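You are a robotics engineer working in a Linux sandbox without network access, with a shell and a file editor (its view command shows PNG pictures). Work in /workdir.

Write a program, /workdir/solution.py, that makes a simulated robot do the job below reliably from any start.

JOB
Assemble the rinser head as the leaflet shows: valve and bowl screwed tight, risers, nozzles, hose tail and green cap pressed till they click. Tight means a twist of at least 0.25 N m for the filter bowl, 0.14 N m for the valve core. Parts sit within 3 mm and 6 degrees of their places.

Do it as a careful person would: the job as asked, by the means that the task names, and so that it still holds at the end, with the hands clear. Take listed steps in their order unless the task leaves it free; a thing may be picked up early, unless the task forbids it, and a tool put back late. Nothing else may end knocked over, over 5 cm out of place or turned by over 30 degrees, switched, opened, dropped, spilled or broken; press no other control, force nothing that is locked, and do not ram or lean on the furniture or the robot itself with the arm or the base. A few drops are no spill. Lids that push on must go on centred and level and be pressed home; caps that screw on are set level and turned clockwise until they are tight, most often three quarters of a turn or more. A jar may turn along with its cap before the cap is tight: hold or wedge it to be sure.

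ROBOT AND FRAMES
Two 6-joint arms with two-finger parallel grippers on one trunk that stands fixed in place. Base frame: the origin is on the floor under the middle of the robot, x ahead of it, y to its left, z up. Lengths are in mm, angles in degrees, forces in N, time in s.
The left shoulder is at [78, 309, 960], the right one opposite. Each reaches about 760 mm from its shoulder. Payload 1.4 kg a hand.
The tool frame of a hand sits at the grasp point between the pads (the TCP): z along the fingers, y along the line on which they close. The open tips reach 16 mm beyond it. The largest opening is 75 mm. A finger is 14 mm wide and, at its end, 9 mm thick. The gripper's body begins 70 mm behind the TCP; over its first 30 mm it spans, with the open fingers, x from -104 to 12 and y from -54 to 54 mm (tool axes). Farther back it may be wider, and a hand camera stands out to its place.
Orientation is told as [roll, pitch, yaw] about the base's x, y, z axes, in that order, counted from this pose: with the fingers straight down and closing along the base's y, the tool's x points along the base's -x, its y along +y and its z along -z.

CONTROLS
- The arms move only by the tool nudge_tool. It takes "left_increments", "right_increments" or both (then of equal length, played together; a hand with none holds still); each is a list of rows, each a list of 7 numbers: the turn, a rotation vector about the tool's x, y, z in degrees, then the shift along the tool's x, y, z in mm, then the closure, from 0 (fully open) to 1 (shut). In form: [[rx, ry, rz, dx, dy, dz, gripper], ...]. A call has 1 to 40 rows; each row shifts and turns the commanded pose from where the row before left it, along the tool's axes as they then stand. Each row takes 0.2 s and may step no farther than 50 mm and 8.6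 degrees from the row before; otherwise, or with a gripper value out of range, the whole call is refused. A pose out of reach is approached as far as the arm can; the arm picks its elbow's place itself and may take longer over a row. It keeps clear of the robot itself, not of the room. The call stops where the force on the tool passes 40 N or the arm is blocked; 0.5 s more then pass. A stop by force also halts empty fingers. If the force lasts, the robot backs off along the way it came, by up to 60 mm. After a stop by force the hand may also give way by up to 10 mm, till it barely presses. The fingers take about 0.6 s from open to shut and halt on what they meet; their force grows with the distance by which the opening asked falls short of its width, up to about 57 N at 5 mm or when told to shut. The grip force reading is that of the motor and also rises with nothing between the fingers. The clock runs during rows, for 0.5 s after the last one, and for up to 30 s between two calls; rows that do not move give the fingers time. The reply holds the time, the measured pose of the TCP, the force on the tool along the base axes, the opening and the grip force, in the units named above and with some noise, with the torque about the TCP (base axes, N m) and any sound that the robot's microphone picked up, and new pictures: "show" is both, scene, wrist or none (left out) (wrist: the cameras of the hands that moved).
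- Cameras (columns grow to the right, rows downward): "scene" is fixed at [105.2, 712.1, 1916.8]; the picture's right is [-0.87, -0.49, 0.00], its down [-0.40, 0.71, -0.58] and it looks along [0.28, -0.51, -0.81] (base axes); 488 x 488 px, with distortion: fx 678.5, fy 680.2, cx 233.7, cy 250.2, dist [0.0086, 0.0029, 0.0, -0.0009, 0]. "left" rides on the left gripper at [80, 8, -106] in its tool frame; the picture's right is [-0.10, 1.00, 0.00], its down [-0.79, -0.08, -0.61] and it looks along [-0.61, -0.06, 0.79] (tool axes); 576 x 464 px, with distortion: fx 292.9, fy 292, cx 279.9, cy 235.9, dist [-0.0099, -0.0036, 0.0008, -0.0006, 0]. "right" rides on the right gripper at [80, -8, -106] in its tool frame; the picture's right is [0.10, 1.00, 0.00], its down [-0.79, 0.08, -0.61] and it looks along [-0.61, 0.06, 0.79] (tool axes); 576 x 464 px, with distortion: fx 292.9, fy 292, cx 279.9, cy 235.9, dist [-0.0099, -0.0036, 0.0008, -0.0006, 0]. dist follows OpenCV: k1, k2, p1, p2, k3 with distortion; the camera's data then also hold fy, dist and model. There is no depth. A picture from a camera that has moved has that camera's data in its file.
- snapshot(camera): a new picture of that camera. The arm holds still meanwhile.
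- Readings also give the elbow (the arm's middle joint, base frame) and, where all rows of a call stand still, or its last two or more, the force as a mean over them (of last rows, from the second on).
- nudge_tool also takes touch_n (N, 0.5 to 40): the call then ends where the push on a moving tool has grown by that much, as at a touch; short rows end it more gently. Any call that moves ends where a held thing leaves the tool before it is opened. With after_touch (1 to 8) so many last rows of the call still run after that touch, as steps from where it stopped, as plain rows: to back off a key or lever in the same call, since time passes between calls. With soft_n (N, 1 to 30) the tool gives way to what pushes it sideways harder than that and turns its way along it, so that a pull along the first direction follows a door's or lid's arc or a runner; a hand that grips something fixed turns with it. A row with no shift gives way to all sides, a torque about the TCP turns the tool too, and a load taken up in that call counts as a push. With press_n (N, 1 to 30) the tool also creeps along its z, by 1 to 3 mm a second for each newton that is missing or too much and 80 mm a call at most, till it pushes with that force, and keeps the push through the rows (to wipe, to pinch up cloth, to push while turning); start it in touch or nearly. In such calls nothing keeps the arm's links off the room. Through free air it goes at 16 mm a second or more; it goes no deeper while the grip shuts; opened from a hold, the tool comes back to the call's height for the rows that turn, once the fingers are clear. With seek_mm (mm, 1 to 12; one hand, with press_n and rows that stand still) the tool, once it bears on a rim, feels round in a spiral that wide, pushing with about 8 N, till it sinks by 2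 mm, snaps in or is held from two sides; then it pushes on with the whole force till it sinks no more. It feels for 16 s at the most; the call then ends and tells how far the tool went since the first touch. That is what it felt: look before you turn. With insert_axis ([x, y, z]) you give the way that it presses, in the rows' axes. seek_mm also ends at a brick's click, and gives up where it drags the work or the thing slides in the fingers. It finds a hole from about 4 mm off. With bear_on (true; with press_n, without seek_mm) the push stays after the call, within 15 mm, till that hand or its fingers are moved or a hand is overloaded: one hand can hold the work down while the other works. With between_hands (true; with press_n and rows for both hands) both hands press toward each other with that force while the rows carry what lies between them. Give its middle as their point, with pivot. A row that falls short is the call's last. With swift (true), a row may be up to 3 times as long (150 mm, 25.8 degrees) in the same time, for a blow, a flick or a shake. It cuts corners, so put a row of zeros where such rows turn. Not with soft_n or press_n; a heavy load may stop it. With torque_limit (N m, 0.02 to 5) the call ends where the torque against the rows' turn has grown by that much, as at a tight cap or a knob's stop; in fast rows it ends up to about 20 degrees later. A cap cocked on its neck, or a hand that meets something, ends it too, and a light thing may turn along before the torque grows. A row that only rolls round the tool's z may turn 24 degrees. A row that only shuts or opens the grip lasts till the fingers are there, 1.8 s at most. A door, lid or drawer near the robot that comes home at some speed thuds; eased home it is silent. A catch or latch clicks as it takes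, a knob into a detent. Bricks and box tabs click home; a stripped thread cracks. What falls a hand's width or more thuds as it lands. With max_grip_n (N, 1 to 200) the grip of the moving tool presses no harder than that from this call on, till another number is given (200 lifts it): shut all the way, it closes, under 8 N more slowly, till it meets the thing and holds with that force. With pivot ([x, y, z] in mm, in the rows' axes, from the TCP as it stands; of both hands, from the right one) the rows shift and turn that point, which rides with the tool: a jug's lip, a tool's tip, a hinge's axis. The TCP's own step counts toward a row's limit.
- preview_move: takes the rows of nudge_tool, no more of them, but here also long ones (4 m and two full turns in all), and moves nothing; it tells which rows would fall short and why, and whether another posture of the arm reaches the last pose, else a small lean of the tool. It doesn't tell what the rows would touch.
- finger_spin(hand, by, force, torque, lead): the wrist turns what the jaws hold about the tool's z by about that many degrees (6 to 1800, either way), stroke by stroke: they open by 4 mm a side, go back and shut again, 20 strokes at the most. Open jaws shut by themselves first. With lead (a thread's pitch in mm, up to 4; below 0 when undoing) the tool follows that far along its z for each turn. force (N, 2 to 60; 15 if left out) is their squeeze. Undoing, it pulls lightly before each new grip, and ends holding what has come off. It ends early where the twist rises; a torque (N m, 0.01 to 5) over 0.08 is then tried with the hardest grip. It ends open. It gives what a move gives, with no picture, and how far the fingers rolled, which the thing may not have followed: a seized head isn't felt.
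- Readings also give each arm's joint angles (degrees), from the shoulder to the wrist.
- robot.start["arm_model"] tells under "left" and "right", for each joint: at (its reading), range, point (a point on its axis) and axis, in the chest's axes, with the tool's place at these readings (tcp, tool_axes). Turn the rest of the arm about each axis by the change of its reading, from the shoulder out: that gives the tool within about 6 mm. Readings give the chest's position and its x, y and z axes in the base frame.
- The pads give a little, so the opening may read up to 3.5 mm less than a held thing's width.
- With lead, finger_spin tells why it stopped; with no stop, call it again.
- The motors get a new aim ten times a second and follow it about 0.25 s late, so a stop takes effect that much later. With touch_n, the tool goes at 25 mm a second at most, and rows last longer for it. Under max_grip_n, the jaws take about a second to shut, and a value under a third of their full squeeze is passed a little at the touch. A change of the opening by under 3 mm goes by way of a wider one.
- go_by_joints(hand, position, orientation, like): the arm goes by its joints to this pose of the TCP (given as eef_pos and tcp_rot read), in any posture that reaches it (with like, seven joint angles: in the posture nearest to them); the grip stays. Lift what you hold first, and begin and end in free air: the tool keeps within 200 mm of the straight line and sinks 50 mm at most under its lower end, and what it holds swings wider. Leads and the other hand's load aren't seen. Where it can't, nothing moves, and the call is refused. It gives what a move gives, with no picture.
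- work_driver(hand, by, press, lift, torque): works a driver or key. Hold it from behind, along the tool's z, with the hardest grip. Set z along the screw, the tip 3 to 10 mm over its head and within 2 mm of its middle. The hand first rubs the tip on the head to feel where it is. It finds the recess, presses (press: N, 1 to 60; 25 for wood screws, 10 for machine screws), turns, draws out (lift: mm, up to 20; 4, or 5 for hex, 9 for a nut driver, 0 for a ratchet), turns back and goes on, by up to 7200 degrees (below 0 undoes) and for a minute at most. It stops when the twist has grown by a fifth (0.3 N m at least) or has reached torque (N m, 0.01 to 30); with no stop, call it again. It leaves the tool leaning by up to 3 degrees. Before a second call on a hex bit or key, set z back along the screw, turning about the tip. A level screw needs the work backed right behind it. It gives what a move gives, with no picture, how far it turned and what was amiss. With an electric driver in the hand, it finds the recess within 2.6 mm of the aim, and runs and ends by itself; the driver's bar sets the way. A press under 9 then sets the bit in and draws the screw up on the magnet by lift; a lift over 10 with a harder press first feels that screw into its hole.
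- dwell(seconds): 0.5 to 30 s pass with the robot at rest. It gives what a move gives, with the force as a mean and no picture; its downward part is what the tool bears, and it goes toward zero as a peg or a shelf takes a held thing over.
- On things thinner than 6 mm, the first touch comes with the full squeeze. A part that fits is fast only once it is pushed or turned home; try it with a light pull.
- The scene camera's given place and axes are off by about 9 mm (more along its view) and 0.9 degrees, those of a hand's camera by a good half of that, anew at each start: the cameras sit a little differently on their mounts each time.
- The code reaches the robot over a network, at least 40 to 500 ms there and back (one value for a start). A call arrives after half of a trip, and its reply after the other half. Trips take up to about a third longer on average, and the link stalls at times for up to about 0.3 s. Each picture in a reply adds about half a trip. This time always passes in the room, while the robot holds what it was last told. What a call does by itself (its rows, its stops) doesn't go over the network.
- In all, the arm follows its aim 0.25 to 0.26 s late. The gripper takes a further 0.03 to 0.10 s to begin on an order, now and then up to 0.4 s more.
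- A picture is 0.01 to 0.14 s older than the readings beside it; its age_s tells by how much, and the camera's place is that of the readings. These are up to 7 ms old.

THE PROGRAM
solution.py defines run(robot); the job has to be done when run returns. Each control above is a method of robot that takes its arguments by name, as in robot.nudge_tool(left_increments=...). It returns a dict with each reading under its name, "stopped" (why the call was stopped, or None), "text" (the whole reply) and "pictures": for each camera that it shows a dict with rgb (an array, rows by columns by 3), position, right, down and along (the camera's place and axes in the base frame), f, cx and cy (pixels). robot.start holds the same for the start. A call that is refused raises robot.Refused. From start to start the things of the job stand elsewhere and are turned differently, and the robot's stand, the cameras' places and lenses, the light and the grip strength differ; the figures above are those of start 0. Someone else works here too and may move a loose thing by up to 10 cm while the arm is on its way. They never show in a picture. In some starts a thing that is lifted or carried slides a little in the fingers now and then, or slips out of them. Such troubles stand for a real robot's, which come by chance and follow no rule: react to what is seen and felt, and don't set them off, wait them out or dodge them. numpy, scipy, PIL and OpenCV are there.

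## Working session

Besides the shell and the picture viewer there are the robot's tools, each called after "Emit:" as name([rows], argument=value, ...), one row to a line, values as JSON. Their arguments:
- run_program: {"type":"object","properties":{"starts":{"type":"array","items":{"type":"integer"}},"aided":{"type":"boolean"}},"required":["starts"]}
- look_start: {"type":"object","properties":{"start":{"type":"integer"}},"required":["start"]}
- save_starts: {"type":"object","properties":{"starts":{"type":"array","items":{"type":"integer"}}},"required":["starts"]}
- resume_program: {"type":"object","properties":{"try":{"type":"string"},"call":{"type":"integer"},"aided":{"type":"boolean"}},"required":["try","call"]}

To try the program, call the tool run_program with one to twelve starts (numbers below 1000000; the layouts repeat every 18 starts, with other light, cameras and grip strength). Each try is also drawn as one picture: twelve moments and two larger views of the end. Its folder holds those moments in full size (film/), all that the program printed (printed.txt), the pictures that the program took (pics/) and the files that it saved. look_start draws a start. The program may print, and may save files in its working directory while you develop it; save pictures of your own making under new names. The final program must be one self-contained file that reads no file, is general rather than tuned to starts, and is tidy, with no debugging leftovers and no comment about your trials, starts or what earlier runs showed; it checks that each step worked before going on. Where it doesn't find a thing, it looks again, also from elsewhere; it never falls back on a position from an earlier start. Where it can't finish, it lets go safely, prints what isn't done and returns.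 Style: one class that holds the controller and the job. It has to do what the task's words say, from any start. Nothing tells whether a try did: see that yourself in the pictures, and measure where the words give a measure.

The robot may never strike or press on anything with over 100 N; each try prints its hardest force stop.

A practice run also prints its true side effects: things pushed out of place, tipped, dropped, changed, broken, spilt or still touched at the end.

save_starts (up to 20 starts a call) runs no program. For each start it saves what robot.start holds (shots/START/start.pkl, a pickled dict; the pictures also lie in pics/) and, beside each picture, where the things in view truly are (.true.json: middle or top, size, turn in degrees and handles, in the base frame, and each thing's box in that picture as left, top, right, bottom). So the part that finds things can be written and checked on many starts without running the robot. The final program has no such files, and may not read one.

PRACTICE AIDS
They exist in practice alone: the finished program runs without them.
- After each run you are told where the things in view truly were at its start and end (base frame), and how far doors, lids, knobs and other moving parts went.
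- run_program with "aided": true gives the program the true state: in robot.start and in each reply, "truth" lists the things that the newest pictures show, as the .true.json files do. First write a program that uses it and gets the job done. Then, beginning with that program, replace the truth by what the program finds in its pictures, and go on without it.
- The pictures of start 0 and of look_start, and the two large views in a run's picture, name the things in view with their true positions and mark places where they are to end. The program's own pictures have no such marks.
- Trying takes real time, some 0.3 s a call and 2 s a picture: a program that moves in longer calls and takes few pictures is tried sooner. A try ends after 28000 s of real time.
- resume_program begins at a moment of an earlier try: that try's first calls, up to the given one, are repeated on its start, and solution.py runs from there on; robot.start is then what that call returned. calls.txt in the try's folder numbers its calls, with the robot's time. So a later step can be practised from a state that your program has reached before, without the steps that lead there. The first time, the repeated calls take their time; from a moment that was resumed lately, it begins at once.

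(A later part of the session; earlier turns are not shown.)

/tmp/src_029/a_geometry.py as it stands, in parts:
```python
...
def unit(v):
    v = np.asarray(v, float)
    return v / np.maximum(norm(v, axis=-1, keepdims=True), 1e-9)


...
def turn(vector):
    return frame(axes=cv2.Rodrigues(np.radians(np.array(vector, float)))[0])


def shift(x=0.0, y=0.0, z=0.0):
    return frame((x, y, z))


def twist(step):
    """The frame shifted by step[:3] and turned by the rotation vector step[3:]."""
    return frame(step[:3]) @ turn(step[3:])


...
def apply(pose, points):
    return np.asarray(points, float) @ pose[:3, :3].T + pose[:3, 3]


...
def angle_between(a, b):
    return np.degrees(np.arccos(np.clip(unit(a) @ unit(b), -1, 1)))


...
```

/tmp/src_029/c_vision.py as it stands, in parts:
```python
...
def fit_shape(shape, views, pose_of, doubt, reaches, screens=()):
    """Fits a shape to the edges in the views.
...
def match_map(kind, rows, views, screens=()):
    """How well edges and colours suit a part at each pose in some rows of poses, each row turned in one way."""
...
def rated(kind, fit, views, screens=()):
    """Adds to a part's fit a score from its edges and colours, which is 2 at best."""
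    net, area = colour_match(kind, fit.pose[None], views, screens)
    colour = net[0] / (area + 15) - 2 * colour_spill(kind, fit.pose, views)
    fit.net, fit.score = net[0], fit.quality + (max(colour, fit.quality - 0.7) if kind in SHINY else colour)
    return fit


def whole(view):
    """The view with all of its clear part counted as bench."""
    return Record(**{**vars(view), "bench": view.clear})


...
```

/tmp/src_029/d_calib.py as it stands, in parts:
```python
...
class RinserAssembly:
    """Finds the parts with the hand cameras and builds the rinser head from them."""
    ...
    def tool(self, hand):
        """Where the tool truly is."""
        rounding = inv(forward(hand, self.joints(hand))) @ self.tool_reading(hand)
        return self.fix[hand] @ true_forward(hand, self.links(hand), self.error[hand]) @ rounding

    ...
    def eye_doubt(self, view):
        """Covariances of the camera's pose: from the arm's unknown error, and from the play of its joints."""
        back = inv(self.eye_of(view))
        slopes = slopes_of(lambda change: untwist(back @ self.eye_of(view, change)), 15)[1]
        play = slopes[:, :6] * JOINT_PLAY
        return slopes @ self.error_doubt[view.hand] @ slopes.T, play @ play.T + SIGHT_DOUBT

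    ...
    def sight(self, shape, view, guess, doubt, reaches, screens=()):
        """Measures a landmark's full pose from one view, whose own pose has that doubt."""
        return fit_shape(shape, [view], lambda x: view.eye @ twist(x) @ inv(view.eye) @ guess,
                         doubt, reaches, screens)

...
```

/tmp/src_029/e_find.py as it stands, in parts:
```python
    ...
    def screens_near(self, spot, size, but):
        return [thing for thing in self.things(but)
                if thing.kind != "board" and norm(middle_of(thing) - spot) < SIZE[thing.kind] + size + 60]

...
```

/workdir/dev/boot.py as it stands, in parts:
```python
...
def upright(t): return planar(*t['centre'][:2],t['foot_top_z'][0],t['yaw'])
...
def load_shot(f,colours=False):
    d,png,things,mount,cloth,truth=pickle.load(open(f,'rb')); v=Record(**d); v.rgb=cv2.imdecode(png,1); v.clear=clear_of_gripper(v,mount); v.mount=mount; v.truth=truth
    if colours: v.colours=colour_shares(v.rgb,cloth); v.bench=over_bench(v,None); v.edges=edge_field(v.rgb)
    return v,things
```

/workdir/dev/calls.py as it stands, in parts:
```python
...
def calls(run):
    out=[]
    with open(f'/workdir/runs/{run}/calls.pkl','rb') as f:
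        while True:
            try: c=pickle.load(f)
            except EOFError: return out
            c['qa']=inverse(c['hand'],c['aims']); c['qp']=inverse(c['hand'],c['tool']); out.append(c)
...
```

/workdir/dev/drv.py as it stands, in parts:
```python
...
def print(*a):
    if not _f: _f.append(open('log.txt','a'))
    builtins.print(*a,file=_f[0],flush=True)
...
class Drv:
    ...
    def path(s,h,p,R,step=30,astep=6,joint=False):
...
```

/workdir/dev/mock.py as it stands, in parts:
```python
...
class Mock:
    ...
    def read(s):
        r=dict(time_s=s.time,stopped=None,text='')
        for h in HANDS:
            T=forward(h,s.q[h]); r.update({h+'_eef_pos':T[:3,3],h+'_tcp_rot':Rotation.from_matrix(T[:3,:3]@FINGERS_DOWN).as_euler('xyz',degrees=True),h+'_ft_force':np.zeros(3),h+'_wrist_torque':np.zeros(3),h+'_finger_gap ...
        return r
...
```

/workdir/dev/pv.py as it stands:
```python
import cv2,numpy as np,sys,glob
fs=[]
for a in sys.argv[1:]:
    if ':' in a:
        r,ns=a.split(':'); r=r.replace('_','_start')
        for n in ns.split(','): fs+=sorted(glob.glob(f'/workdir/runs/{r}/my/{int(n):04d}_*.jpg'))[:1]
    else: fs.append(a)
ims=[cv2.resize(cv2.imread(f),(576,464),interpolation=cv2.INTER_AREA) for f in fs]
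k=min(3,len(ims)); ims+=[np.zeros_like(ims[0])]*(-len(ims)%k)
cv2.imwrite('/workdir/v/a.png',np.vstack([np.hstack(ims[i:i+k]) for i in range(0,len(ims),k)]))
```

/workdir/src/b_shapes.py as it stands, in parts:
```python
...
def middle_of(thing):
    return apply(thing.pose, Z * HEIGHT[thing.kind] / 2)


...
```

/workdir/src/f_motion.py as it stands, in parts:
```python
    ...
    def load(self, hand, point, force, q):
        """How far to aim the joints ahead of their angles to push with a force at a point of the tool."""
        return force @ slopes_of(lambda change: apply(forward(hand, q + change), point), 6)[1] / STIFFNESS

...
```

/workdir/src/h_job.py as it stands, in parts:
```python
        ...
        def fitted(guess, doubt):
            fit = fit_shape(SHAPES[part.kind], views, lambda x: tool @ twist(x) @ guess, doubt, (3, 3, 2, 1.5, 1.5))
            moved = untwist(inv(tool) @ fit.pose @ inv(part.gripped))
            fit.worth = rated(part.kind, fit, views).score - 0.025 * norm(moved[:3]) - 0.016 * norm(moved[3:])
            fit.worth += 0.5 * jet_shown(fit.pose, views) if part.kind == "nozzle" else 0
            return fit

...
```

```bash
cd /workdir; export OMP_NUM_THREADS=1 OPENBLAS_NUM_THREADS=1; cat > /tmp/q.py <<'E'
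import pickle,sys,numpy as np
np.set_printoptions(precision=1,suppress=True,linewidth=200)
for run,t0,t1 in (('032_start26',698,730),('032_start29',596,625),('032_start28',1046,1070),('032_start27',156,175)):
    print(run)
    f=open(f'/workdir/runs/{run}/calls.pkl','rb')
    while True:
        try: c=pickle.load(f)
        except EOFError: break
        if t0<c['t']<t1 and c['chain'][1] in('follow','arrive'): print(c['n'],c['chain'][1:3],c['true'][:3,3],'F',c['F'],'q',c['q'])
E
python3 /tmp/q.py; ls runs/032_start26/my/03[3-4]*look*.jpg runs/032_start29/my/03[5-9]*look*.jpg runs/032_start28/my/05[0-9]*look*.jpg
```

```text
032_start26
338 ['follow', 'go'] [457.2  11.1 833.4] F [1.0, -0.1, 0.3] q [ 42.6  58.6  50.5  71.2  89.6 -96.5]
341 ['follow', 'approach'] [453.5   9.1 804.7] F [-0.8, -0.3, 0.7] q [ 43.1  61.8  50.9  69.9  89.6 -95.7]
342 ['follow', 'approach'] [455.2  11.6 800.3] F [1.1, 0.8, -0.2] q [ 43.   61.8  51.8  68.1  89.  -95.7]
343 ['follow', 'approach'] [455.3  12.9 790.3] F [0.2, -0.4, 0.4] q [ 43.   61.8  54.1  65.1  89.  -95.5]
344 ['follow', 'approach'] [453.7  10.3 781. ] F [-0.4, -0.3, 2.5] q [ 43.   61.8  56.3  62.9  89.6 -95.4]
345 ['follow', 'approach'] [454.3   9.6 780.8] F [1.2, 2.8, 5.3] q [ 43.   61.7  56.6  62.6  90.  -95.4]
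346 ['arrive', 'arrive'] [453.8   9.7 780.4] F [-0.6, 0.7, 1.6] q [ 43.1  61.7  56.6  62.7  89.9 -95.4]
347 ['arrive', 'arrive'] [454.8   8.8 781.1] F [1.5, 2.1, 2.3] q [ 43.   61.3  57.3  62.   89.9 -95.4]
348 ['arrive', 'arrive'] [453.9   9.7 781. ] F [1.5, 1.5, 2.1] q [ 43.   61.   57.9  61.6  89.8 -95.5]
349 ['arrive', 'arrive'] [454.9   8.7 782.2] F [1.9, 2.4, 2.2] q [ 43.   60.4  59.   60.6  89.9 -95.4]
350 ['arrive', 'arrive'] [454.1   9.5 781.9] F [1.3, 2.6, 2.5] q [ 43.   60.1  59.5  60.2  89.8 -95.5]
351 ['arrive', 'arrive'] [454.5   8.8 781.7] F [1.5, 1.2, 2.2] q [ 43.   60.1  59.5  60.2  89.8 -95.4]
352 ['arrive', 'arrive'] [453.7   9.7 782.1] F [1.4, 1.7, 2.8] q [ 43.   59.8  60.1  59.6  89.7 -95.4]
353 ['arrive', 'arrive'] [453.9   9.4 782. ] F [1.6, 1.2, 1.8] q [ 43.1  59.6  60.5  59.3  89.9 -95.4]
354 ['arrive', 'arrive'] [453.2  10.  781.8] F [1.3, 1.8, 2.2] q [ 43.1  59.5  60.8  59.1  89.9 -95.4]
355 ['arrive', 'arrive'] [453.6   9.5 781.8] F [1.6, 0.8, 2.8] q [ 43.2  59.4  61.   58.9  90.2 -95.4]
356 ['arrive', 'arrive'] [453.7   9.5 782. ] F [2.2, 1.3, 3.7] q [ 43.2  59.2  61.3  58.5  90.1 -95.4]
357 ['arrive', 'arrive'] [453.6   9.5 781.8] F [1.3, 1.6, 3.0] q [ 43.2  59.2  61.3  58.5  90.1 -95.4]
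358 ['arrive', 'arrive'] [454.3   8.7 782.2] F [0.4, 1.7, 2.2] q [ 43.1  59.   61.6  58.2  90.1 -95.4]
359 ['arrive', 'arrive'] [453.5   9.4 782.3] F [0.3, 0.6, 2.7] q [ 43.1  58.8  62.1  57.9  90.  -95.4]
032_start29
337 ['follow', 'go'] [393.4  21.8 820.4] F [0.8, 0.6, 0.6] q [ 39.3  63.1  45.3  77.5  65.6 -55.7]
340 ['follow', 'approach'] [393.5  19.4 795.3] F [-2.6, -2.2, 1.2] q [ 39.6  67.8  42.3  78.3  65.4 -57.4]
341 ['follow', 'approach'] [399.1  23.6 790.7] F [1.3, 0.7, 1.1] q [ 39.6  67.7  43.1  75.8  65.8 -57.5]
342 ['follow', 'approach'] [396.7  19.9 776.7] F [0.3, 0.8, 0.6] q [ 39.6  67.6  46.5  72.9  66.2 -57.6]
343 ['follow', 'approach'] [396.4  21.4 772. ] F [3.2, 2.7, 3.3] q [ 39.6  67.6  47.6  71.4  65.9 -57.6]
344 ['follow', 'approach'] [396.7  21.4 771.5] F [3.1, 2.6, 5.0] q [ 39.6  66.8  49.2  70.1  65.9 -57.6]
345 ['arrive', 'arrive'] [396.8  20.5 771.2] F [1.8, 0.8, 2.6] q [ 39.6  66.7  49.3  70.   65.9 -57.6]
346 ['arrive', 'arrive'] [396.5  21.1 771.6] F [2.4, 1.5, 1.3] q [ 39.6  66.4  50.   69.5  65.9 -57.6]
347 ['arrive', 'arrive'] [397.   20.7 771.5] F [2.5, 1.6, 1.9] q [ 39.6  66.   50.8  68.8  65.9 -57.5]
348 ['arrive', 'arrive'] [397.5  19.8 771.4] F [2.0, 1.3, 3.4] q [ 39.5  65.7  51.3  68.3  65.9 -57.5]
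349 ['arrive', 'arrive'] [396.6  20.9 771.3] F [2.6, 1.1, 2.7] q [ 39.5  65.3  52.2  67.6  65.8 -57.5]
350 ['arrive', 'arrive'] [397.3  20.  770.9] F [1.7, 2.5, 2.1] q [ 39.5  65.2  52.4  67.4  65.8 -57.5]
351 ['arrive', 'arrive'] [396.2  20.8 770.7] F [2.6, 1.3, 3.5] q [ 39.5  65.2  52.4  67.4  65.8 -57.5]
352 ['arrive', 'arrive'] [397.3  20.4 771.3] F [1.8, 1.8, 3.3] q [ 39.5  64.4  54.   66.1  65.8 -57.5]
353 ['arrive', 'arrive'] [397.8  19.4 770.6] F [0.0, -0.9, 2.6] q [ 39.4  63.8  55.2  65.   65.7 -57.6]
354 ['arrive', 'arrive'] [395.9  21.  770.4] F [1.8, 0.0, 1.8] q [ 39.5  63.7  55.2  65.   65.7 -57.5]
355 ['arrive', 'arrive'] [397.2  19.9 770.5] F [1.5, 0.9, 3.3] q [ 39.5  63.2  56.3  64.   65.8 -57.5]
356 ['arrive', 'arrive'] [397.3  19.8 770.4] F [2.0, 0.7, 2.4] q [ 39.4  62.8  57.   63.4  65.7 -57.5]
357 ['arrive', 'arrive'] [397.3  20.2 770.4] F [2.0, 1.2, 2.2] q [ 39.4  62.3  57.9  62.6  65.6 -57.5]
358 ['arrive', 'arrive'] [396.3  21.1 769.9] F [1.2, 0.4, 1.4] q [ 39.5  62.3  57.9  62.6  65.6 -57.5]
032_start28
556 ['follow', 'approach'] [389.5 -29.9 808.1] F [1.2, -0.9, 0.7] q [ 62.   64.4  64.5  63.8 134.  -72.5]
557 ['follow', 'approach'] [396.2 -20.7 794.4] F [-0.9, -0.6, 1.1] q [ 60.7  64.9  66.7  60.4 133.9 -74.3]
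558 ['follow', 'approach'] [403.9 -18.5 792.7] F [-1.0, 1.7, 0.3] q [ 59.1  65.4  64.1  62.3 130.7 -76.1]
559 ['follow', 'approach'] [408.  -20.5 792.1] F [0.7, -2.6, 1.7] q [ 59.4  65.3  66.1  58.3 133.7 -76.3]
560 ['arrive', 'arrive'] [407.6 -20.2 792. ] F [0.3, 1.6, 0.6] q [ 59.6  65.2  66.4  58.1 134.1 -76.1]
561 ['arrive', 'arrive'] [408.  -20.3 792.1] F [1.4, -2.5, 1.1] q [ 59.7  65.2  67.   57.3 134.8 -76.2]
562 ['arrive', 'arrive'] [407.9 -19.3 792.3] F [0.6, -1.8, 0.9] q [ 59.8  65.1  67.4  57.  135.5 -76.2]
563 ['arrive', 'arrive'] [407.3 -19.9 792.5] F [0.2, -2.3, 2.5] q [ 59.9  64.7  68.3  56.  135.5 -76.1]
564 ['arrive', 'arrive'] [407.7 -18.9 792.2] F [-0.1, -1.7, 0.0] q [ 60.   64.6  69.1  55.  136.4 -76.1]
565 ['arrive', 'arrive'] [407.9 -19.  792.1] F [0.7, -2.0, 0.9] q [ 60.   64.4  69.5  54.5 136.5 -76.1]
566 ['arrive', 'arrive'] [407.4 -19.5 791.9] F [0.4, -2.6, 1.2] q [ 60.1  64.3  70.   53.8 136.8 -76.1]
567 ['arrive', 'arrive'] [407.1 -19.4 792. ] F [0.0, -2.3, -0.5] q [ 60.2  64.1  70.5  53.1 137.1 -76. ]
568 ['arrive', 'arrive'] [407.1 -19.  791.9] F [1.0, -2.6, 1.2] q [ 60.3  64.1  71.1  52.4 137.8 -76. ]
569 ['arrive', 'arrive'] [408.1 -18.  792.1] F [0.2, -2.4, 1.2] q [ 60.3  64.   71.6  51.6 138.4 -76.1]
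570 ['arrive', 'arrive'] [407.6 -18.5 791.9] F [0.5, -2.6, 1.5] q [ 60.3  63.9  71.9  51.3 138.4 -76.1]
571 ['arrive', 'arrive'] [407.2 -18.7 792. ] F [1.6, -2.7, 1.7] q [ 60.4  63.8  72.3  50.7 138.8 -76. ]
572 ['arrive', 'arrive'] [407.7 -18.2 791.8] F [0.5, -1.6, 0.4] q [ 60.5  63.7  73.   49.6 139.4 -76.1]
573 ['arrive', 'arrive'] [407.2 -18.6 791.6] F [0.0, -1.5, 0.7] q [ 60.5  63.7  73.   49.6 139.4 -76. ]
032_start27
79 ['follow', 'approach'] [441.1 -24.6 776.7] F [-1.8, 2.9, 0.3] q [ 53.2  72.4  43.9  70.2 112.5 -82.2]
80 ['follow', 'approach'] [448.1 -23.7 768.1] F [0.8, -1.6, 0.5] q [ 53.2  72.5  46.6  65.8 115.1 -82.4]
81 ['follow', 'approach'] [449.7 -21.  763.5] F [-0.3, 1.0, 1.0] q [ 53.3  72.6  48.4  63.6 116.9 -82.3]
82 ['follow', 'approach'] [453.3 -21.7 762.2] F [0.2, -2.3, 2.1] q [ 53.4  72.6  49.3  61.7 118.4 -82.3]
83 ['arrive', 'arrive'] [453.3 -22.1 762.6] F [1.4, -3.7, 2.3] q [ 53.6  72.4  50.2  60.9 119.3 -82.3]
84 ['arrive', 'arrive'] [454.1 -20.9 762.9] F [1.1, -3.9, 1.5] q [ 53.7  71.9  51.4  59.8 119.9 -82.3]
85 ['arrive', 'arrive'] [454.1 -20.8 762.6] F [0.6, -2.7, 2.3] q [ 53.7  71.7  51.8  59.4 119.9 -82.2]
86 ['arrive', 'arrive'] [454.  -20.8 762.8] F [1.9, -2.1, 1.5] q [ 53.7  71.5  52.2  59.  119.9 -82.2]
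87 ['arrive', 'arrive'] [453.2 -21.6 762.9] F [1.1, -2.7, 1.4] q [ 53.8  71.3  52.7  58.5 120.2 -82.2]
88 ['arrive', 'arrive'] [453.1 -21.5 763.1] F [-0.2, -2.3, 0.4] q [ 54.   71.1  53.4  57.9 120.9 -82.2]
89 ['arrive', 'arrive'] [453.  -21.9 764. ] F [1.0, -3.6, 1.9] q [ 54.2  70.7  54.6  56.7 121.8 -82.2]
90 ['arrive', 'arrive'] [452.6 -22.1 764.5] F [1.7, -3.5, 1.4] q [ 54.5  70.3  55.8  55.6 122.9 -82.1]
91 ['arrive', 'arrive'] [453.2 -21.3 765.2] F [0.5, -2.6, 1.7] q [ 54.7  69.9  56.9  54.4 123.8 -82.1]
92 ['arrive', 'arrive'] [452.4 -22.  765.2] F [0.5, -2.4, 1.5] q [ 54.9  69.8  57.4  53.9 124.5 -82.1]
93 ['arrive', 'arrive'] [452.3 -22.  766. ] F [1.0, -3.2, 2.0] q [ 55.2  69.8  58.1  53.1 125.9 -82.1]
94 ['arrive', 'arrive'] [452.3 -22.3 766.8] F [0.4, -3.8, 2.3] q [ 55.4  69.7  58.5  52.7 126.6 -82.1]
95 ['arrive', 'arrive'] [452.  -22.9 768. ] F [0.3, -3.2, 1.7] q [ 55.6  69.3  59.2  51.9 127.1 -82.1]
96 ['arrive', 'arrive'] [451.2 -23.8 770.1] F [0.9, -2.5, 2.7] q [ 55.9  68.9  60.2  50.9 128.1 -82. ]
runs/032_start26/my/0340_look_nozzle.jpg
runs/032_start28/my/0515_look_nozzle.jpg
runs/032_start28/my/0554_look_nozzle.jpg
runs/032_start28/my/0576_look_nozzle.jpg
runs/032_start29/my/0367_look_nozzle.jpg
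runs/032_start29/my/0397_look_nozzle.jpg
```

```bash
cd /workdir; export OMP_NUM_THREADS=1 OPENBLAS_NUM_THREADS=1; cat > dev/ck.py <<'E'
exec(open('/workdir/dev/boot.py').read())
class Dev(RinserAssembly): pass
def state(run,n,after=False):
    fs=sorted(glob.glob(f'/workdir/cache/ck/{run}_*.pkl'),key=lambda f:int(f.split('_')[-2]))
    f=[f for f in fs if int(f.split('_')[-2])>=n][0] if after else [f for f in fs if int(f.split('_')[-2])<=n][-1]
    d,extra,_=pickle.load(open(f,'rb')); J=RinserAssembly.__new__(RinserAssembly); J.__dict__.update(d); return J
E
cat > /tmp/t.py <<'E'
exec(open('/workdir/dev/ck.py').read())
for f in sorted(glob.glob('/workdir/runs/032*/my/*nobear.pkl')):
    run=f.split('/')[3]; n=int(os.path.basename(f)[:4]); J=state(run,n+5 if 'start20' not in run else n); v,th=load_shot(f,True)
    M=[t for t in v.truth if t['name']=='rinser manifold']
    doubt=2*sum(J.eye_doubt(v))+np.diag([2,2,1,.02,.02,.02])
    for reaches in ((8,),(18,11,7)):
        fit=J.sight(SHAPES['manifold'],v,th[0][1],doubt,(*reaches,4,3,2,1.5,1.5),J.parts)
        tip=(v.eye@inv(v.mount))[:3,3]; ch=th[0][1]@inv(fit.pose)
        print(run,n,'matched %.0f sought %d q %.2f'%(fit.matched,fit.sought,fit.quality),(apply(ch,tip)-tip).round(1))
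E
python3 /tmp/t.py
```

```text
032_start19 1007 matched 29 sought 42 q 0.68 [ 0.3 -1.  -0. ]
032_start19 1007 matched 27 sought 40 q 0.67 [ 0.3 -1.1 -0.1]
032_start20 878 matched 45 sought 67 q 0.67 [-0.5 -0.6  0.1]
032_start20 878 matched 44 sought 67 q 0.66 [-0.5 -0.6  0.2]
032_start20 1000 matched 40 sought 48 q 0.84 [ 0.5 -2.7  2.1]
032_start20 1000 matched 39 sought 48 q 0.81 [ 0.5 -2.8  2.1]
032_start23 1070 matched 26 sought 32 q 0.81 [ 4.2 -2.2  1. ]
032_start23 1070 matched 26 sought 32 q 0.82 [ 4.2 -2.2  1. ]
032_start28 1197 matched 51 sought 113 q 0.45 [1.2 0.3 0.1]
032_start28 1197 matched 51 sought 113 q 0.45 [1.2 0.4 0.1]
```

```bash
cd /workdir; export OMP_NUM_THREADS=1 OPENBLAS_NUM_THREADS=1; awk '/CHECKPOINT step 2/,/CHECKPOINT step 7/' runs/032_start25/log.txt | grep -v "bearings\|## held\|arrive\|track" | cut -c1-150 | head -90; python3 - <<'E'
import pickle
class Record: pass
import sys; sys.path.insert(0,'dev')
exec(open('/workdir/dev/boot.py').read())
print(sorted([(t['centre'][0],t['kind']) for s in range(18) for t in pickle.load(open(f'/workdir/cache/{s}.pkl','rb'))[2]])[-6:])
E
```

```text
CHECKPOINT step 2 call 197
MOVE nozzle right final -23 > -23 cost 15 t 374.8
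  seat [ 0.5 -0.6  0.4]
  seat [ 0.6 -0.5  0.6]
[221] 419.7 drive<lower r2  F=[2.4, -0.1, 3.1] g=16.4/50.6 heard: pop
[222] 420.8 drive<push r2  F=[3.5, 1.0, 6.9] g=16.4/51.0 heard: pop
[224] 422.9 drive<push r2  F=[-0.9, 2.4, 7.9] g=16.4/50.6 heard: snap
  TRY nozzle True n 2 [-0.4 0.  5.5] [1. 1.4 2.3] low 8:[3.3 -1. -4.4] press 18.0 [0.4 -0.5 -1.3] clicks 1
[230] 431.1 drive<draw_back r7  F=[1.7, 0.5, -1.1] g=38.4/0.1 heard: snap
  ## FITTED nozzle err [-0.6  1.1 -0.3] tilt 0.0/0 yaw 32.0 [-74.3  45.7  53.9] rise 0.8 clicks 2
CHECKPOINT step 3 call 232
MOVE nozzle right final -23 > -23 cost 17 t 433.7
  seat [ 0.7 -0.5  0.4]
  seat [ 0.7 -0.4  0.3]
  TRY nozzle True n 2 [0.2 -0.9 5.9] [0.2 0.4 0.2] low 4:[1.1 -0.3 -1.2] press 18.0 [-1.6 1.9 0.3] clicks 2
  ## FITTED nozzle err [-1.4  0.7 -1.3] tilt 0.0/4 yaw 129.0 [75.2 46.7 54.9] rise 3.3 clicks 2
CHECKPOINT step 4 call 265
MOVE nozzle left to [454.  -4. 749.] 0 > 0 cost 19 t 490.1
MOVE nozzle right final 8 > 8 cost 12 t 536.7
  seat [-0.2  0.5 -0.3]
  seat [-0.4  0.7 -0.4]
[322] 594.2 drive<push r2  F=[2.7, 0.0, 10.9] g=15.8/50.4 heard: snap, pop, snap
  TRY nozzle True n 4 [0.7 -0.2 9.] [0.2 -0.1 -0.8] low 6:[0.3 -1.2 -2.9] press 18.0 [-1.5 0.7 -4.1] clicks 3
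  ## FITTED nozzle err [ 0.1  0.3 -0.3] tilt 0.0/0 yaw -162.0 [-25.   45.   53.9] rise -1.4 clicks 3
CHECKPOINT step 5 call 330
MOVE nozzle right to [387. -52. 766.] -45 > -45 cost 32 t 604.9
  lookout 0 80
MOVE nozzle right final 8 > 8 cost 12 t 650.8
  seat [-0.1 -0.5  0. ]
  seat [-0.1 -0.3 -0.1]
[380] 692.1 drive<lower r2  F=[5.0, -0.2, 4.0] g=16.5/50.9 heard: pop
[383] 695.3 drive<push r2  F=[0.3, 0.4, 10.9] g=16.5/51.0 heard: snap
  TRY nozzle False n 2 [0.1 0.9 4.8] [-1.1 -0.4 -1.] low 4:[3. -0.2 0.2] press 18.0 [-0.2 1.4 5.9] clicks 3
[394] 715.7 drive<dip r11  F=[-0.1, 0.9, 2.3] g=16.5/50.8 heard: snap
[399] 721.2 drive<push r2  F=[-1.3, 0.5, 9.1] g=16.5/51.2 heard: snap
  TRY nozzle True n 4 [-1.6 0.2 -0.5] [-0.2 0.8 -2.8] low 4:[0.1 -0.3 -1.3] press 18.0 [-1.3 1.3 -2.5] clicks 5
  ## FITTED nozzle err [-1.1  0.5 -0.3] tilt 0.0/0 yaw -58.0 [25.1 46.4 53.9] rise 0.5 clicks 5
CHECKPOINT step 6 call 407
POKE nozzle 25.0 19
[418] 749.4 drive<push r2  F=[-0.5, -0.4, 5.0] g=0.0/34.9 heard: pop
[420] 751.6 drive<push r2  F=[0.3, 0.0, 13.1] g=0.0/34.7 heard: pop
   low 4:[2.8 2.3 0.4] press 18.0 [-3.2 -0.2 0.7] clicks 3 / 6
POKE riser 60.0 19
[433] 768.1 drive<lower r2  F=[1.0, 0.8, 3.5] g=0.0/38.9 heard: snap
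   low 2:[-1.4 -1.2 -6.7] press 18.0 [-5.  1.4 1.7] clicks 4 / 6
POKE riser -60.0 19
[451] 791.0 drive<lower r2  F=[-0.6, -0.2, 2.1] g=0.0/39.5 heard: snap
[454] 794.4 drive<push r2  F=[2.1, -0.9, 10.4] g=0.0/39.4 heard: pop
   low 4:[-0.2 0.5 -2.7] press 18.0 [-3.8 -0.8 3.1] clicks 4 / 6
POKE nozzle -25.0 19
[472] 817.0 drive<push r2  F=[-0.6, 0.4, 6.6] g=0.1/39.6 heard: pop
[473] 818.2 drive<push r2  F=[0.7, -0.6, 7.6] g=0.1/39.6 heard: snap
[476] 821.9 drive<push r2  F=[-4.4, 0.2, 16.3] g=0.1/39.2 heard: pop
   low 6:[1.5 1.2 -2.1] press 18.0 [-3.1 0.9 2.5] clicks 3 / 6
POKE nozzle 75.0 19
[489] 839.1 drive<push r2  F=[-4.4, -0.5, 3.0] g=0.0/38.8 heard: snap, snap
[490] 840.2 drive<push r2  F=[-1.5, 0.3, 4.7] g=0.0/39.2 heard: pop
   low 4:[0.7 -0.3 -1.2] press 18.0 [6.8 0.1 1.1] clicks 4 / 6
POKE nozzle -75.0 19
   low 12:[5.2 4.3 -7.] press 18.0 [-3.4 -0.3 2.1] clicks 4 / 6
POKE nozzle 25.0 29
[530] 890.2 drive<push r2  F=[0.6, 0.8, 5.3] g=0.1/39.2 heard: snap, snap
   low 6:[1. -0.4 -3.] press 5.5 [-1.  1.3 2.7] clicks 6 / 6
MOVE seal right final 8 > 8 cost 11 t 894.1
SETBACK the seal sits awry in the fingers | advance fit enter line_up t 915.2
MOVE seal right final 0 > 0 cost 9 t 932.8
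  TRY seal False n 4 [1.7 -1.2 7.7] [0. 0.4 0.1] low 6:[-0.5 0.5 -3.3] press 8.0 [-0.8 0.5 2.5] clicks 6
  TRY seal False n 4 [-0.2 -0.3 5.5] [-0.6 -0.6 -0.4] low 4:[0.3 0.6 -1.6] press 8.0 [-0.7 -1.1 3.] clicks 6
  TRY seal True n 3 [0.1 0.1 5.5] [0.3 0.1 0.1] low 6:[0.  0.2 -4.6] press 8.0 [0. -0.7 1.4] clicks 6
  ## FITTED seal err [-1.5 -1.4 -6.3] tilt 0.0/18 yaw 40.0 [ 66.2 -34.4   6.3] rise -1.0 clicks 6
CHECKPOINT step 7 call 621
[(651.0, 'riser'), (652.0, 'riser'), (655.0, 'nozzle'), (664.0, 'bar'), (671.0, 'cap'), (683.0, 'bowl')]
```

```bash
cd /workdir; export OMP_NUM_THREADS=1 OPENBLAS_NUM_THREADS=1; grep -H "FITTED seal\|TRY seal" runs/03[0-2]*/log.txt runs/029*/log.txt | sed 's/runs.//; s/.log.txt//' | cut -c1-170; python3 dev/pv.py $(ls runs/032_start{23,25,26,18,20,21}/my/*fitted_seal.jpg)
```

```text
032_start18:  TRY seal True n 2 [0.3 -0.5 6.] [-0.8 0.1 -2.7] low 6:[-0.5 -0.1 -5.4] clicks 6
032_start18:  ## FITTED seal err [-0.5 -0.1  0.7] tilt 0.0/0 yaw 141.0 [ 68.9 -34.3  -0.7] rise -0.4 clicks 6
032_start19:  TRY seal True n 2 [-0.2 0.4 6.8] [0.3 -0.4 0.8] low 6:[-0.4 -0.1 -2.4] press 8.0 [-1.4 0.3 -1.6] clicks 6
032_start19:  ## FITTED seal err [-0.6  1.8  0.7] tilt 0.0/0 yaw -149.0 [ 67.3 -35.7  -0.7] rise -0.1 clicks 6
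032_start20:  TRY seal True n 4 [-0.1 -0.1 4.8] [-0.8 -0.6 0.3] low 4:[0.3 -0.2 -1.1] press 8.0 [-0.4 0.8 -1.9] clicks 6
032_start20:  ## FITTED seal err [-1.  -1.9  0.7] tilt 0.0/0 yaw 30.0 [ 67.7 -35.3  -0.7] rise 1.4 clicks 6
032_start21:  TRY seal True n 2 [0.5 -0.4 7.6] [-0.7 1.1 0.4] low 6:[2.1 -1.7 -4.8] press 8.0 [0.9 -1.7 1.5] clicks 6
032_start21:  ## FITTED seal err [-1.4  1.9  0.7] tilt 0.0/0 yaw -54.0 [ 67.9 -34.7  -0.7] rise 1.9 clicks 6
032_start22:  TRY seal True n 2 [-1.  0.1 5.2] [0.1 0.3 0.] low 6:[-0.2 -2.8 -4.2] press 8.0 [-0.2 -0.8 1.1] clicks 6
032_start22:  ## FITTED seal err [-1.5  1.9  0.7] tilt 0.0/0 yaw 27.0 [ 68.3 -34.6  -0.7] rise 1.6 clicks 6
032_start23:  TRY seal True n 4 [-1.1 -0.2 3.2] [-0.6 0.1 -0.7] low 6:[1.3 0.1 -3.8] press 8.0 [-0.7 -1.9 -1.] clicks 6
032_start23:  ## FITTED seal err [-0.7  0.5 -5.3] tilt 0.0/16 yaw 24.0 [ 67.3 -33.7   5.3] rise 3.7 clicks 6
032_start24:  TRY seal True n 2 [0.2 -0.  6.] [-0.6 -0.1 -2.] low 6:[0.2 0. -3.1] clicks 6
032_start24:  ## FITTED seal err [-0.9 -0.3  0.7] tilt 0.0/0 yaw -3.0 [ 68.4 -36.2  -0.7] rise -0.5 clicks 6
032_start25:  TRY seal False n 4 [1.7 -1.2 7.7] [0. 0.4 0.1] low 6:[-0.5 0.5 -3.3] press 8.0 [-0.8 0.5 2.5] clicks 6
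032_start25:  TRY seal False n 4 [-0.2 -0.3 5.5] [-0.6 -0.6 -0.4] low 4:[0.3 0.6 -1.6] press 8.0 [-0.7 -1.1 3.] clicks 6
032_start25:  TRY seal True n 3 [0.1 0.1 5.5] [0.3 0.1 0.1] low 6:[0.  0.2 -4.6] press 8.0 [0. -0.7 1.4] clicks 6
032_start25:  ## FITTED seal err [-1.5 -1.4 -6.3] tilt 0.0/18 yaw 40.0 [ 66.2 -34.4   6.3] rise -1.0 clicks 6
032_start26:  TRY seal True n 3 [0.3 -0.6 7.3] [-0.6 -0.1 -0.4] low 6:[1. -0.9 -3.] press 8.0 [1. -0.7 1.6] clicks 6
032_start26:  ## FITTED seal err [-1.2 -2.8 -6.3] tilt 0.0/17 yaw 144.0 [ 68.1 -36.6   6.3] rise 2.8 clicks 6
032_start28:  TRY seal True n 2 [0.2 0. 6.5] [1.1 2.1 -2.6] low 4:[0.1 -3.9 -0.9] press 8.0 [0.1 -1.8 -0.3] clicks 6
032_start28:  ## FITTED seal err [0.3 2.4 0.7] tilt 0.0/0 yaw 27.0 [ 66.3 -35.4  -0.7] rise 1.3 clicks 6
032_start29:  TRY seal True n 4 [-1.2 1.1 3.] [0.1 0.2 -0.8] low 6:[0.5 0.4 -6.3] clicks 6
032_start29:  ## FITTED seal err [ 0.1 -0.4  0.7] tilt 0.0/0 yaw -19.0 [ 68.7 -34.9  -0.7] rise 0.1 clicks 6
029_start1:  TRY seal True n 4 [-2.3 -0.4 2.5] [0.1 0.6 -2.4] low 6:[0.1 0.4 -2.7] clicks 0
029_start1:  ## FITTED seal err [-0.2  0.2  0.7] tilt 0.0/0 yaw 70.0 [ 68.3 -34.6  -0.7] rise -0.2 clicks 0
029_start10:  TRY seal False n 2 [-0.6 0.3 4.7] [0.9 -0.7 0.5] low 6:[0.3 0.5 -3.6] press 8.0 [0.5 -0.4 2.7] clicks 0
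029_start10:  TRY seal False n 4 [-0.2 0.3 6.6] [1.1 1.2 0.2] low 4:[0.7 0.6 -1.7] press 8.0 [0. 1.8 2.8] clicks 0
029_start10:  TRY seal True n 2 [0.7 -0.2 7.4] [0.9 0.4 -0.1] low 6:[0.3 -1.7 -5.] clicks 0
029_start10:  ## FITTED seal err [-0.7  0.4  0.7] tilt 0.0/0 yaw 141.0 [ 67.7 -35.6  -0.7] rise 1.1 clicks 0
029_start11:  TRY seal True n 4 [-0.8 -0.2 -0.9] [-2.6 0.5 2.] low 6:[1.1 -0.1 -8.4] clicks 0
029_start11:  ## FITTED seal err [ 0.6 -0.9  0.7] tilt 0.0/0 yaw -30.0 [ 68.7 -34.9  -0.7] rise 0.1 clicks 0
029_start12:  TRY seal True n 4 [-1.4 1.5 0.7] [0.4 0.5 0.5] low 6:[1.3 1.1 -8.3] clicks 0
029_start12:  ## FITTED seal err [-0.3 -1.   0.7] tilt 0.0/0 yaw 164.0 [ 69.  -35.   -0.7] rise -0.3 clicks 0
029_start14:  TRY seal True n 2 [0.2 -1.1 5.9] [1.5 0.2 0.9] low 6:[0. -0.8 -4.8] press 8.0 [2.3 -0. -4.7] clicks 0
029_start14:  ## FITTED seal err [-1.6 -0.6  0.7] tilt 0.0/0 yaw 71.0 [ 67.5 -35.   -0.7] rise 0.5 clicks 0
029_start17:  ## FITTED seal err [ -22.4 -328.5   -6.3] tilt 0.0/91 yaw -170.0  rise None clicks 0
029_start17:  ## FITTED seal err [ -22.4 -328.5   -6.3] tilt 0.0/91 yaw -170.0  rise None clicks 0
029_start17:  ## FITTED seal err [ -22.4 -328.5   -6.3] tilt 0.0/91 yaw -170.0  rise None clicks 0
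029_start17:  ## FITTED seal err [ -22.4 -328.5   -6.3] tilt 0.0/91 yaw -170.0  rise None clicks 0
029_start17:  ## FITTED seal err [ -22.4 -328.5   -6.3] tilt 0.0/91 yaw -170.0  rise None clicks 0
029_start17:  ## FITTED seal err [ -22.4 -328.5   -6.3] tilt 0.0/91 yaw -170.0  rise None clicks 0
029_start17:  ## FITTED seal err [ -22.4 -328.5   -6.3] tilt 0.0/91 yaw -170.0  rise None clicks 0
029_start17:  ## FITTED seal err [ -22.4 -328.5   -6.3] tilt 0.0/91 yaw -170.0  rise None clicks 0
029_start17:  ## FITTED seal err [ -22.4 -328.5   -6.3] tilt 0.0/91 yaw -170.0  rise None clicks 0
029_start17:  ## FITTED seal err [ -22.4 -328.5   -6.3] tilt 0.0/91 yaw -170.0  rise None clicks 0
029_start17:  ## FITTED seal err [ -22.4 -328.5   -6.3] tilt 0.0/91 yaw -170.0  rise None clicks 0
029_start17:  ## FITTED seal err [ -22.4 -328.5   -6.3] tilt 0.0/91 yaw -170.0  rise None clicks 0
029_start2:  TRY seal False n 4 [-2.8 5.1 1.] [-1.2 4.8 1.8] low 4:[0.1 0.2 -1.] press 8.0 [0.1 5.4 7.1] clicks 0
029_start2:  TRY seal False n 3 [-0.4 -0.5 6.3] [-0.3 -0.6 1.3] low 4:[-0.  0.3 0.2] press 8.0 [0.8 0.7 7.7] clicks 0
029_start2:  TRY seal True n 4 [1.8 -1.2 10.1] [3.1 -0.8 7.2] low 6:[-0.2 -0.4 -3.6] press 8.0 [-0.3 1.6 -2.] clicks 0
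029_start2:  ## FITTED seal err [ 0.3 -0.7  0.7] tilt 0.0/0 yaw 121.0 [ 68.8 -34.4  -0.7] rise 1.5 clicks 0
029_start5:  TRY seal True n 4 [-1.7 -0.4 6.1] [0. -0.9 -1.8] low 6:[0.5 0.1 -4.7] clicks 0
029_start5:  ## FITTED seal err [ 0.6 -0.6  0.7] tilt 0.0/0 yaw -22.0 [ 67.5 -34.7  -0.7] rise 0.3 clicks 0
029_start6:  TRY seal True n 3 [-0.7 -0.  4.1] [0.3 -0.4 -0.3] low 6:[0.8 0.1 -2.9] press 8.0 [-0.5 0.2 -1.] clicks 0
029_start6:  ## FITTED seal err [-0.4  0.6  0.7] tilt 0.0/180 yaw -79.0 [ 67.4 -35.2  -0.7] rise -0.1 clicks 0
029_start7:  TRY seal True n 3 [-0.4 -0.1 6.7] [-0.7 -1.1 0.1] low 6:[0.2 1.4 -4.8] press 8.0 [-1.3 -0. -2.7] clicks 0
029_start7:  ## FITTED seal err [-0.1 -0.4  0.7] tilt 0.0/0 yaw 111.0 [ 68.3 -35.2  -0.7] rise -0.2 clicks 0
029_start9:  TRY seal True n 3 [-0.4 -0.7 4.4] [-0.7 -1.4 0.3] low 6:[0.4 -1.7 -7.4] clicks 0
029_start9:  ## FITTED seal err [-0.3  2.3  0.7] tilt 0.0/0 yaw 159.0 [ 67.9 -34.2  -0.7] rise -0.3 clicks 0
```

View /workdir/v/a.png

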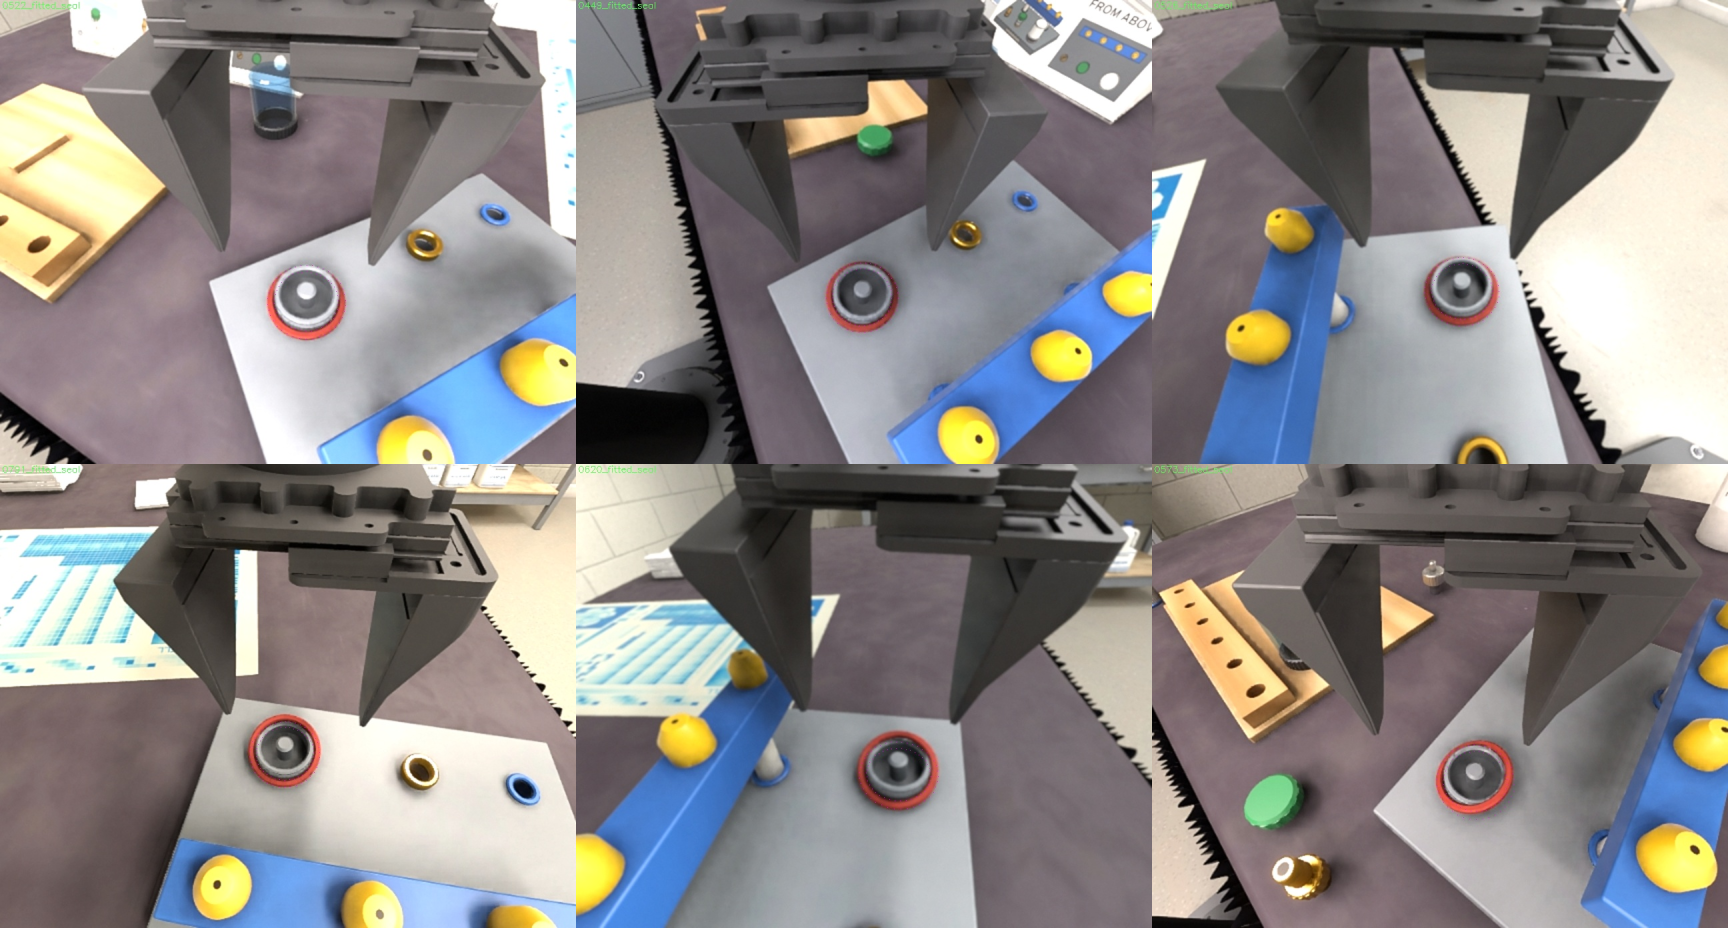

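```bash
cd /workdir; export OMP_NUM_THREADS=1 OPENBLAS_NUM_THREADS=1; cat > /tmp/t.py <<'E'
exec(open('/workdir/dev/ck.py').read())
import collections
R=collections.defaultdict(list)
for run in sorted(glob.glob('/workdir/runs/032*')+glob.glob('/workdir/runs/029*')):
  J=None
  for f in sorted(glob.glob(run+'/my/*held_*.pkl')):
    kind=f.split('_')[-1][:-4]
    if kind not in sys.argv[1:]: continue
    d,png,th,mount,cloth,truth=pickle.load(open(f,'rb'))
    M=[t for t in truth or [] if t['name']=='rinser manifold']; S=[t for t in truth or [] if KIND.get(t['name'])==kind]
    if not M or not S: continue
    pose=th[0][1]; mid=apply(pose,Z*HEIGHT[kind]/2); S=min(S,key=lambda t:norm(mid-t['centre'])); Mt=upright(M[0]); rel=apply(inv(Mt),np.array(S['centre']))
    st=[s for s in LEAFLET if s.kind==kind and norm(rel[:2]-s.place[:2])<9]
    if not st or rel[2]-HEIGHT[kind]/2>st[0].mouth+14: continue
    n=int(os.path.basename(f)[:4]); J=state(os.path.basename(run),n); v,th=load_shot(f,True)
    doubt=2*sum(J.eye_doubt(v))+np.diag([2,2,1,.02,.02,.02])
    fit=J.sight(SHAPES['manifold'],v,J.landmarks['manifold'].pose,doubt,(8,4,3,2,1.5,1.5),J.fitted()+[Record(kind=kind,pose=pose)])
    e=Mt[:3,:3]@(apply(inv(fit.pose),mid)-rel); tool=v.eye@inv(mount); x=unit(tool[:3,0]*[1,1,0]); e=np.array([e@x,e@np.cross(x,Z),e[2]])
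    R[kind].append(e); print(os.path.basename(run),n,kind,e.round(1),'tilt',S['tilt'],'q %.2f'%fit.quality) if len(sys.argv)==2 else 0
for k,e in R.items(): print(k,len(e),np.median(e,0),np.std(e,0))
E
python3 /tmp/t.py seal
```

```text
029_start1 124 seal [0.3 0.3 0. ] tilt 1 q 0.67
029_start10 270 seal [-0.5 -0.2  0.6] tilt 3 q 0.70
029_start10 337 seal [1.  0.3 2.5] tilt 5 q 0.71
029_start11 161 seal [-0.1  0.6 -0.1] tilt 3 q 0.70
029_start12 174 seal [-1.3  1.1 -0.3] tilt 1 q 0.72
029_start14 121 seal [-2.  -0.7 -4.7] tilt 10 q 0.78
029_start2 158 seal [-0.9 -0.2  0.6] tilt 0 q 0.71
029_start2 190 seal [ 1.2 -0.6  0.7] tilt 1 q 0.60
029_start5 150 seal [-1.6  1.2 -2.9] tilt 8 q 0.58
029_start6 261 seal [-1.   0.3 -0.1] tilt 176 q 0.68
029_start7 123 seal [ 1.  -0.4  1.1] tilt 1 q 0.75
029_start9 169 seal [ 1.8 -0.7  1.4] tilt 1 q 0.67
032_start18 512 seal [-0.3 -0.5  1.1] tilt 1 q 0.69
032_start20 435 seal [ 0.  -0.   0.8] tilt 1 q 0.66
032_start21 513 seal [-1.  -0.2 -0. ] tilt 2 q 0.55
032_start22 508 seal [-1.2 -0.4  0.4] tilt 1 q 0.56
032_start23 776 seal [-1.   1.1 -0.4] tilt 1 q 0.59
032_start24 469 seal [ 0.3 -0.4  0.8] tilt 1 q 0.60
032_start25 574 seal [0.7 0.4 1.3] tilt 2 q 0.57
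032_start25 606 seal [-2.6  0.  -2. ] tilt 3 q 0.56
032_start26 559 seal [-0.7 -0.1 -0.4] tilt 3 q 0.61
032_start28 821 seal [ 0.5 -0.5  0.2] tilt 1 q 0.63
032_start29 604 seal [ 0.4 -0.4  1.4] tilt 1 q 0.67
seal 23 [-0.34 -0.15  0.43] [1.09 0.55 1.5 ]
```

```bash
cd /workdir; export OMP_NUM_THREADS=1 OPENBLAS_NUM_THREADS=1; cat > /tmp/t.py <<'E'
exec(open('/workdir/dev/ck.py').read())
for f in sorted(glob.glob('/workdir/runs/032*/my/*fitted_seal.pkl')+glob.glob('/workdir/runs/029*/my/*fitted_seal.pkl')):
    run=f.split('/')[3]
    if run=='029_start17': continue
    n=int(os.path.basename(f)[:4]); J=state(run,n); v,th=load_shot(f,True); part=Record(kind='seal',pose=th[0][1]); views=[whole(v)]
    S=[t for t in v.truth if KIND.get(t['name'])=='seal'][0]
    screens=[t for t in J.screens_near(middle_of(part),30,[]) if t.kind!='seal']
    hung=[part.pose@turn(Z*a)@shift(-1.5,0,6.7)@turn(-Y*17) for a in range(0,360,30)]
    places=np.array([shift(dx,dy) for dx in (-1.5,0,1.5) for dy in (-1.5,0,1.5)])
    m=match_map('seal',[places@p for p in [part.pose]+hung],views,screens).max(1)
    sc=[]
    for p in (part.pose,hung[m[1:].argmax()]):
        fit=fit_shape(SHAPES['seal'],views,lambda x:p@twist(x),[1,1,.5,1,1,.01],(3,2,1.5),screens); sc.append(rated('seal',fit,views,screens).score)
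    print(run,n,'tilt',S['tilt'],'flat %.2f hung %.2f diff %.2f'%(m[0],m[1:].max(),m[1:].max()-m[0]),'sc',np.round(sc,2),'high toward cam %.0f'%angle_between(hung[m[1:].argmax()][:3,0]*[1,1,0],(v.eye[:3,3]-part.pose[:3,3])*[1,1,0]))
E
python3 /tmp/t.py
```

```text
029_start1 136 tilt 0 flat 0.99 hung 0.60 diff -0.40 sc [1.72 0.61] high toward cam 137
029_start10 347 tilt 0 flat 0.74 hung 0.72 diff -0.01 sc [1.07 0.88] high toward cam 115
029_start11 173 tilt 0 flat 0.90 hung 0.76 diff -0.15 sc [1.31 0.57] high toward cam 111
029_start12 186 tilt 0 flat 1.01 hung 0.52 diff -0.49 sc [1.75 0.59] high toward cam 156
029_start14 134 tilt 0 flat 0.82 hung 0.73 diff -0.09 sc [1.45 1.  ] high toward cam 112
029_start2 205 tilt 0 flat 0.87 hung 0.76 diff -0.11 sc [1.32 1.08] high toward cam 134
029_start5 162 tilt 0 flat 0.89 hung 0.81 diff -0.07 sc [1.35 1.04] high toward cam 129
029_start6 275 tilt 180 flat 0.84 hung 0.72 diff -0.12 sc [1.44 0.85] high toward cam 122
029_start7 137 tilt 0 flat 0.89 hung 0.75 diff -0.14 sc [1.34 0.96] high toward cam 116
029_start9 180 tilt 0 flat 0.97 hung 0.56 diff -0.41 sc [1.62 0.41] high toward cam 129
032_start18 522 tilt 0 flat 0.94 hung 0.78 diff -0.16 sc [1.48 0.99] high toward cam 117
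032_start19 785 tilt 0 flat 0.84 hung 0.44 diff -0.39 sc [1.24 0.3 ] high toward cam 146
032_start20 449 tilt 0 flat 0.91 hung 0.88 diff -0.02 sc [1.44 0.8 ] high toward cam 94
032_start21 526 tilt 0 flat 0.89 hung 0.68 diff -0.21 sc [1.18 0.96] high toward cam 124
032_start22 521 tilt 0 flat 0.94 hung 0.65 diff -0.29 sc [1.03 0.77] high toward cam 115
032_start23 791 tilt 16 flat 0.99 hung 1.20 diff 0.20 sc [0.53 1.57] high toward cam 171
032_start24 479 tilt 0 flat 0.70 hung 0.68 diff -0.03 sc [1.15 0.01] high toward cam 101
032_start25 620 tilt 18 flat 0.94 hung 1.14 diff 0.20 sc [0.9  1.67] high toward cam 174
032_start26 573 tilt 17 flat 0.90 hung 1.07 diff 0.17 sc [0.25 1.71] high toward cam 54
032_start28 833 tilt 0 flat 1.06 hung 0.92 diff -0.14 sc [1.65 0.76] high toward cam 99
032_start29 616 tilt 0 flat 0.90 hung 0.68 diff -0.21 sc [1.38 0.92] high toward cam 134
```

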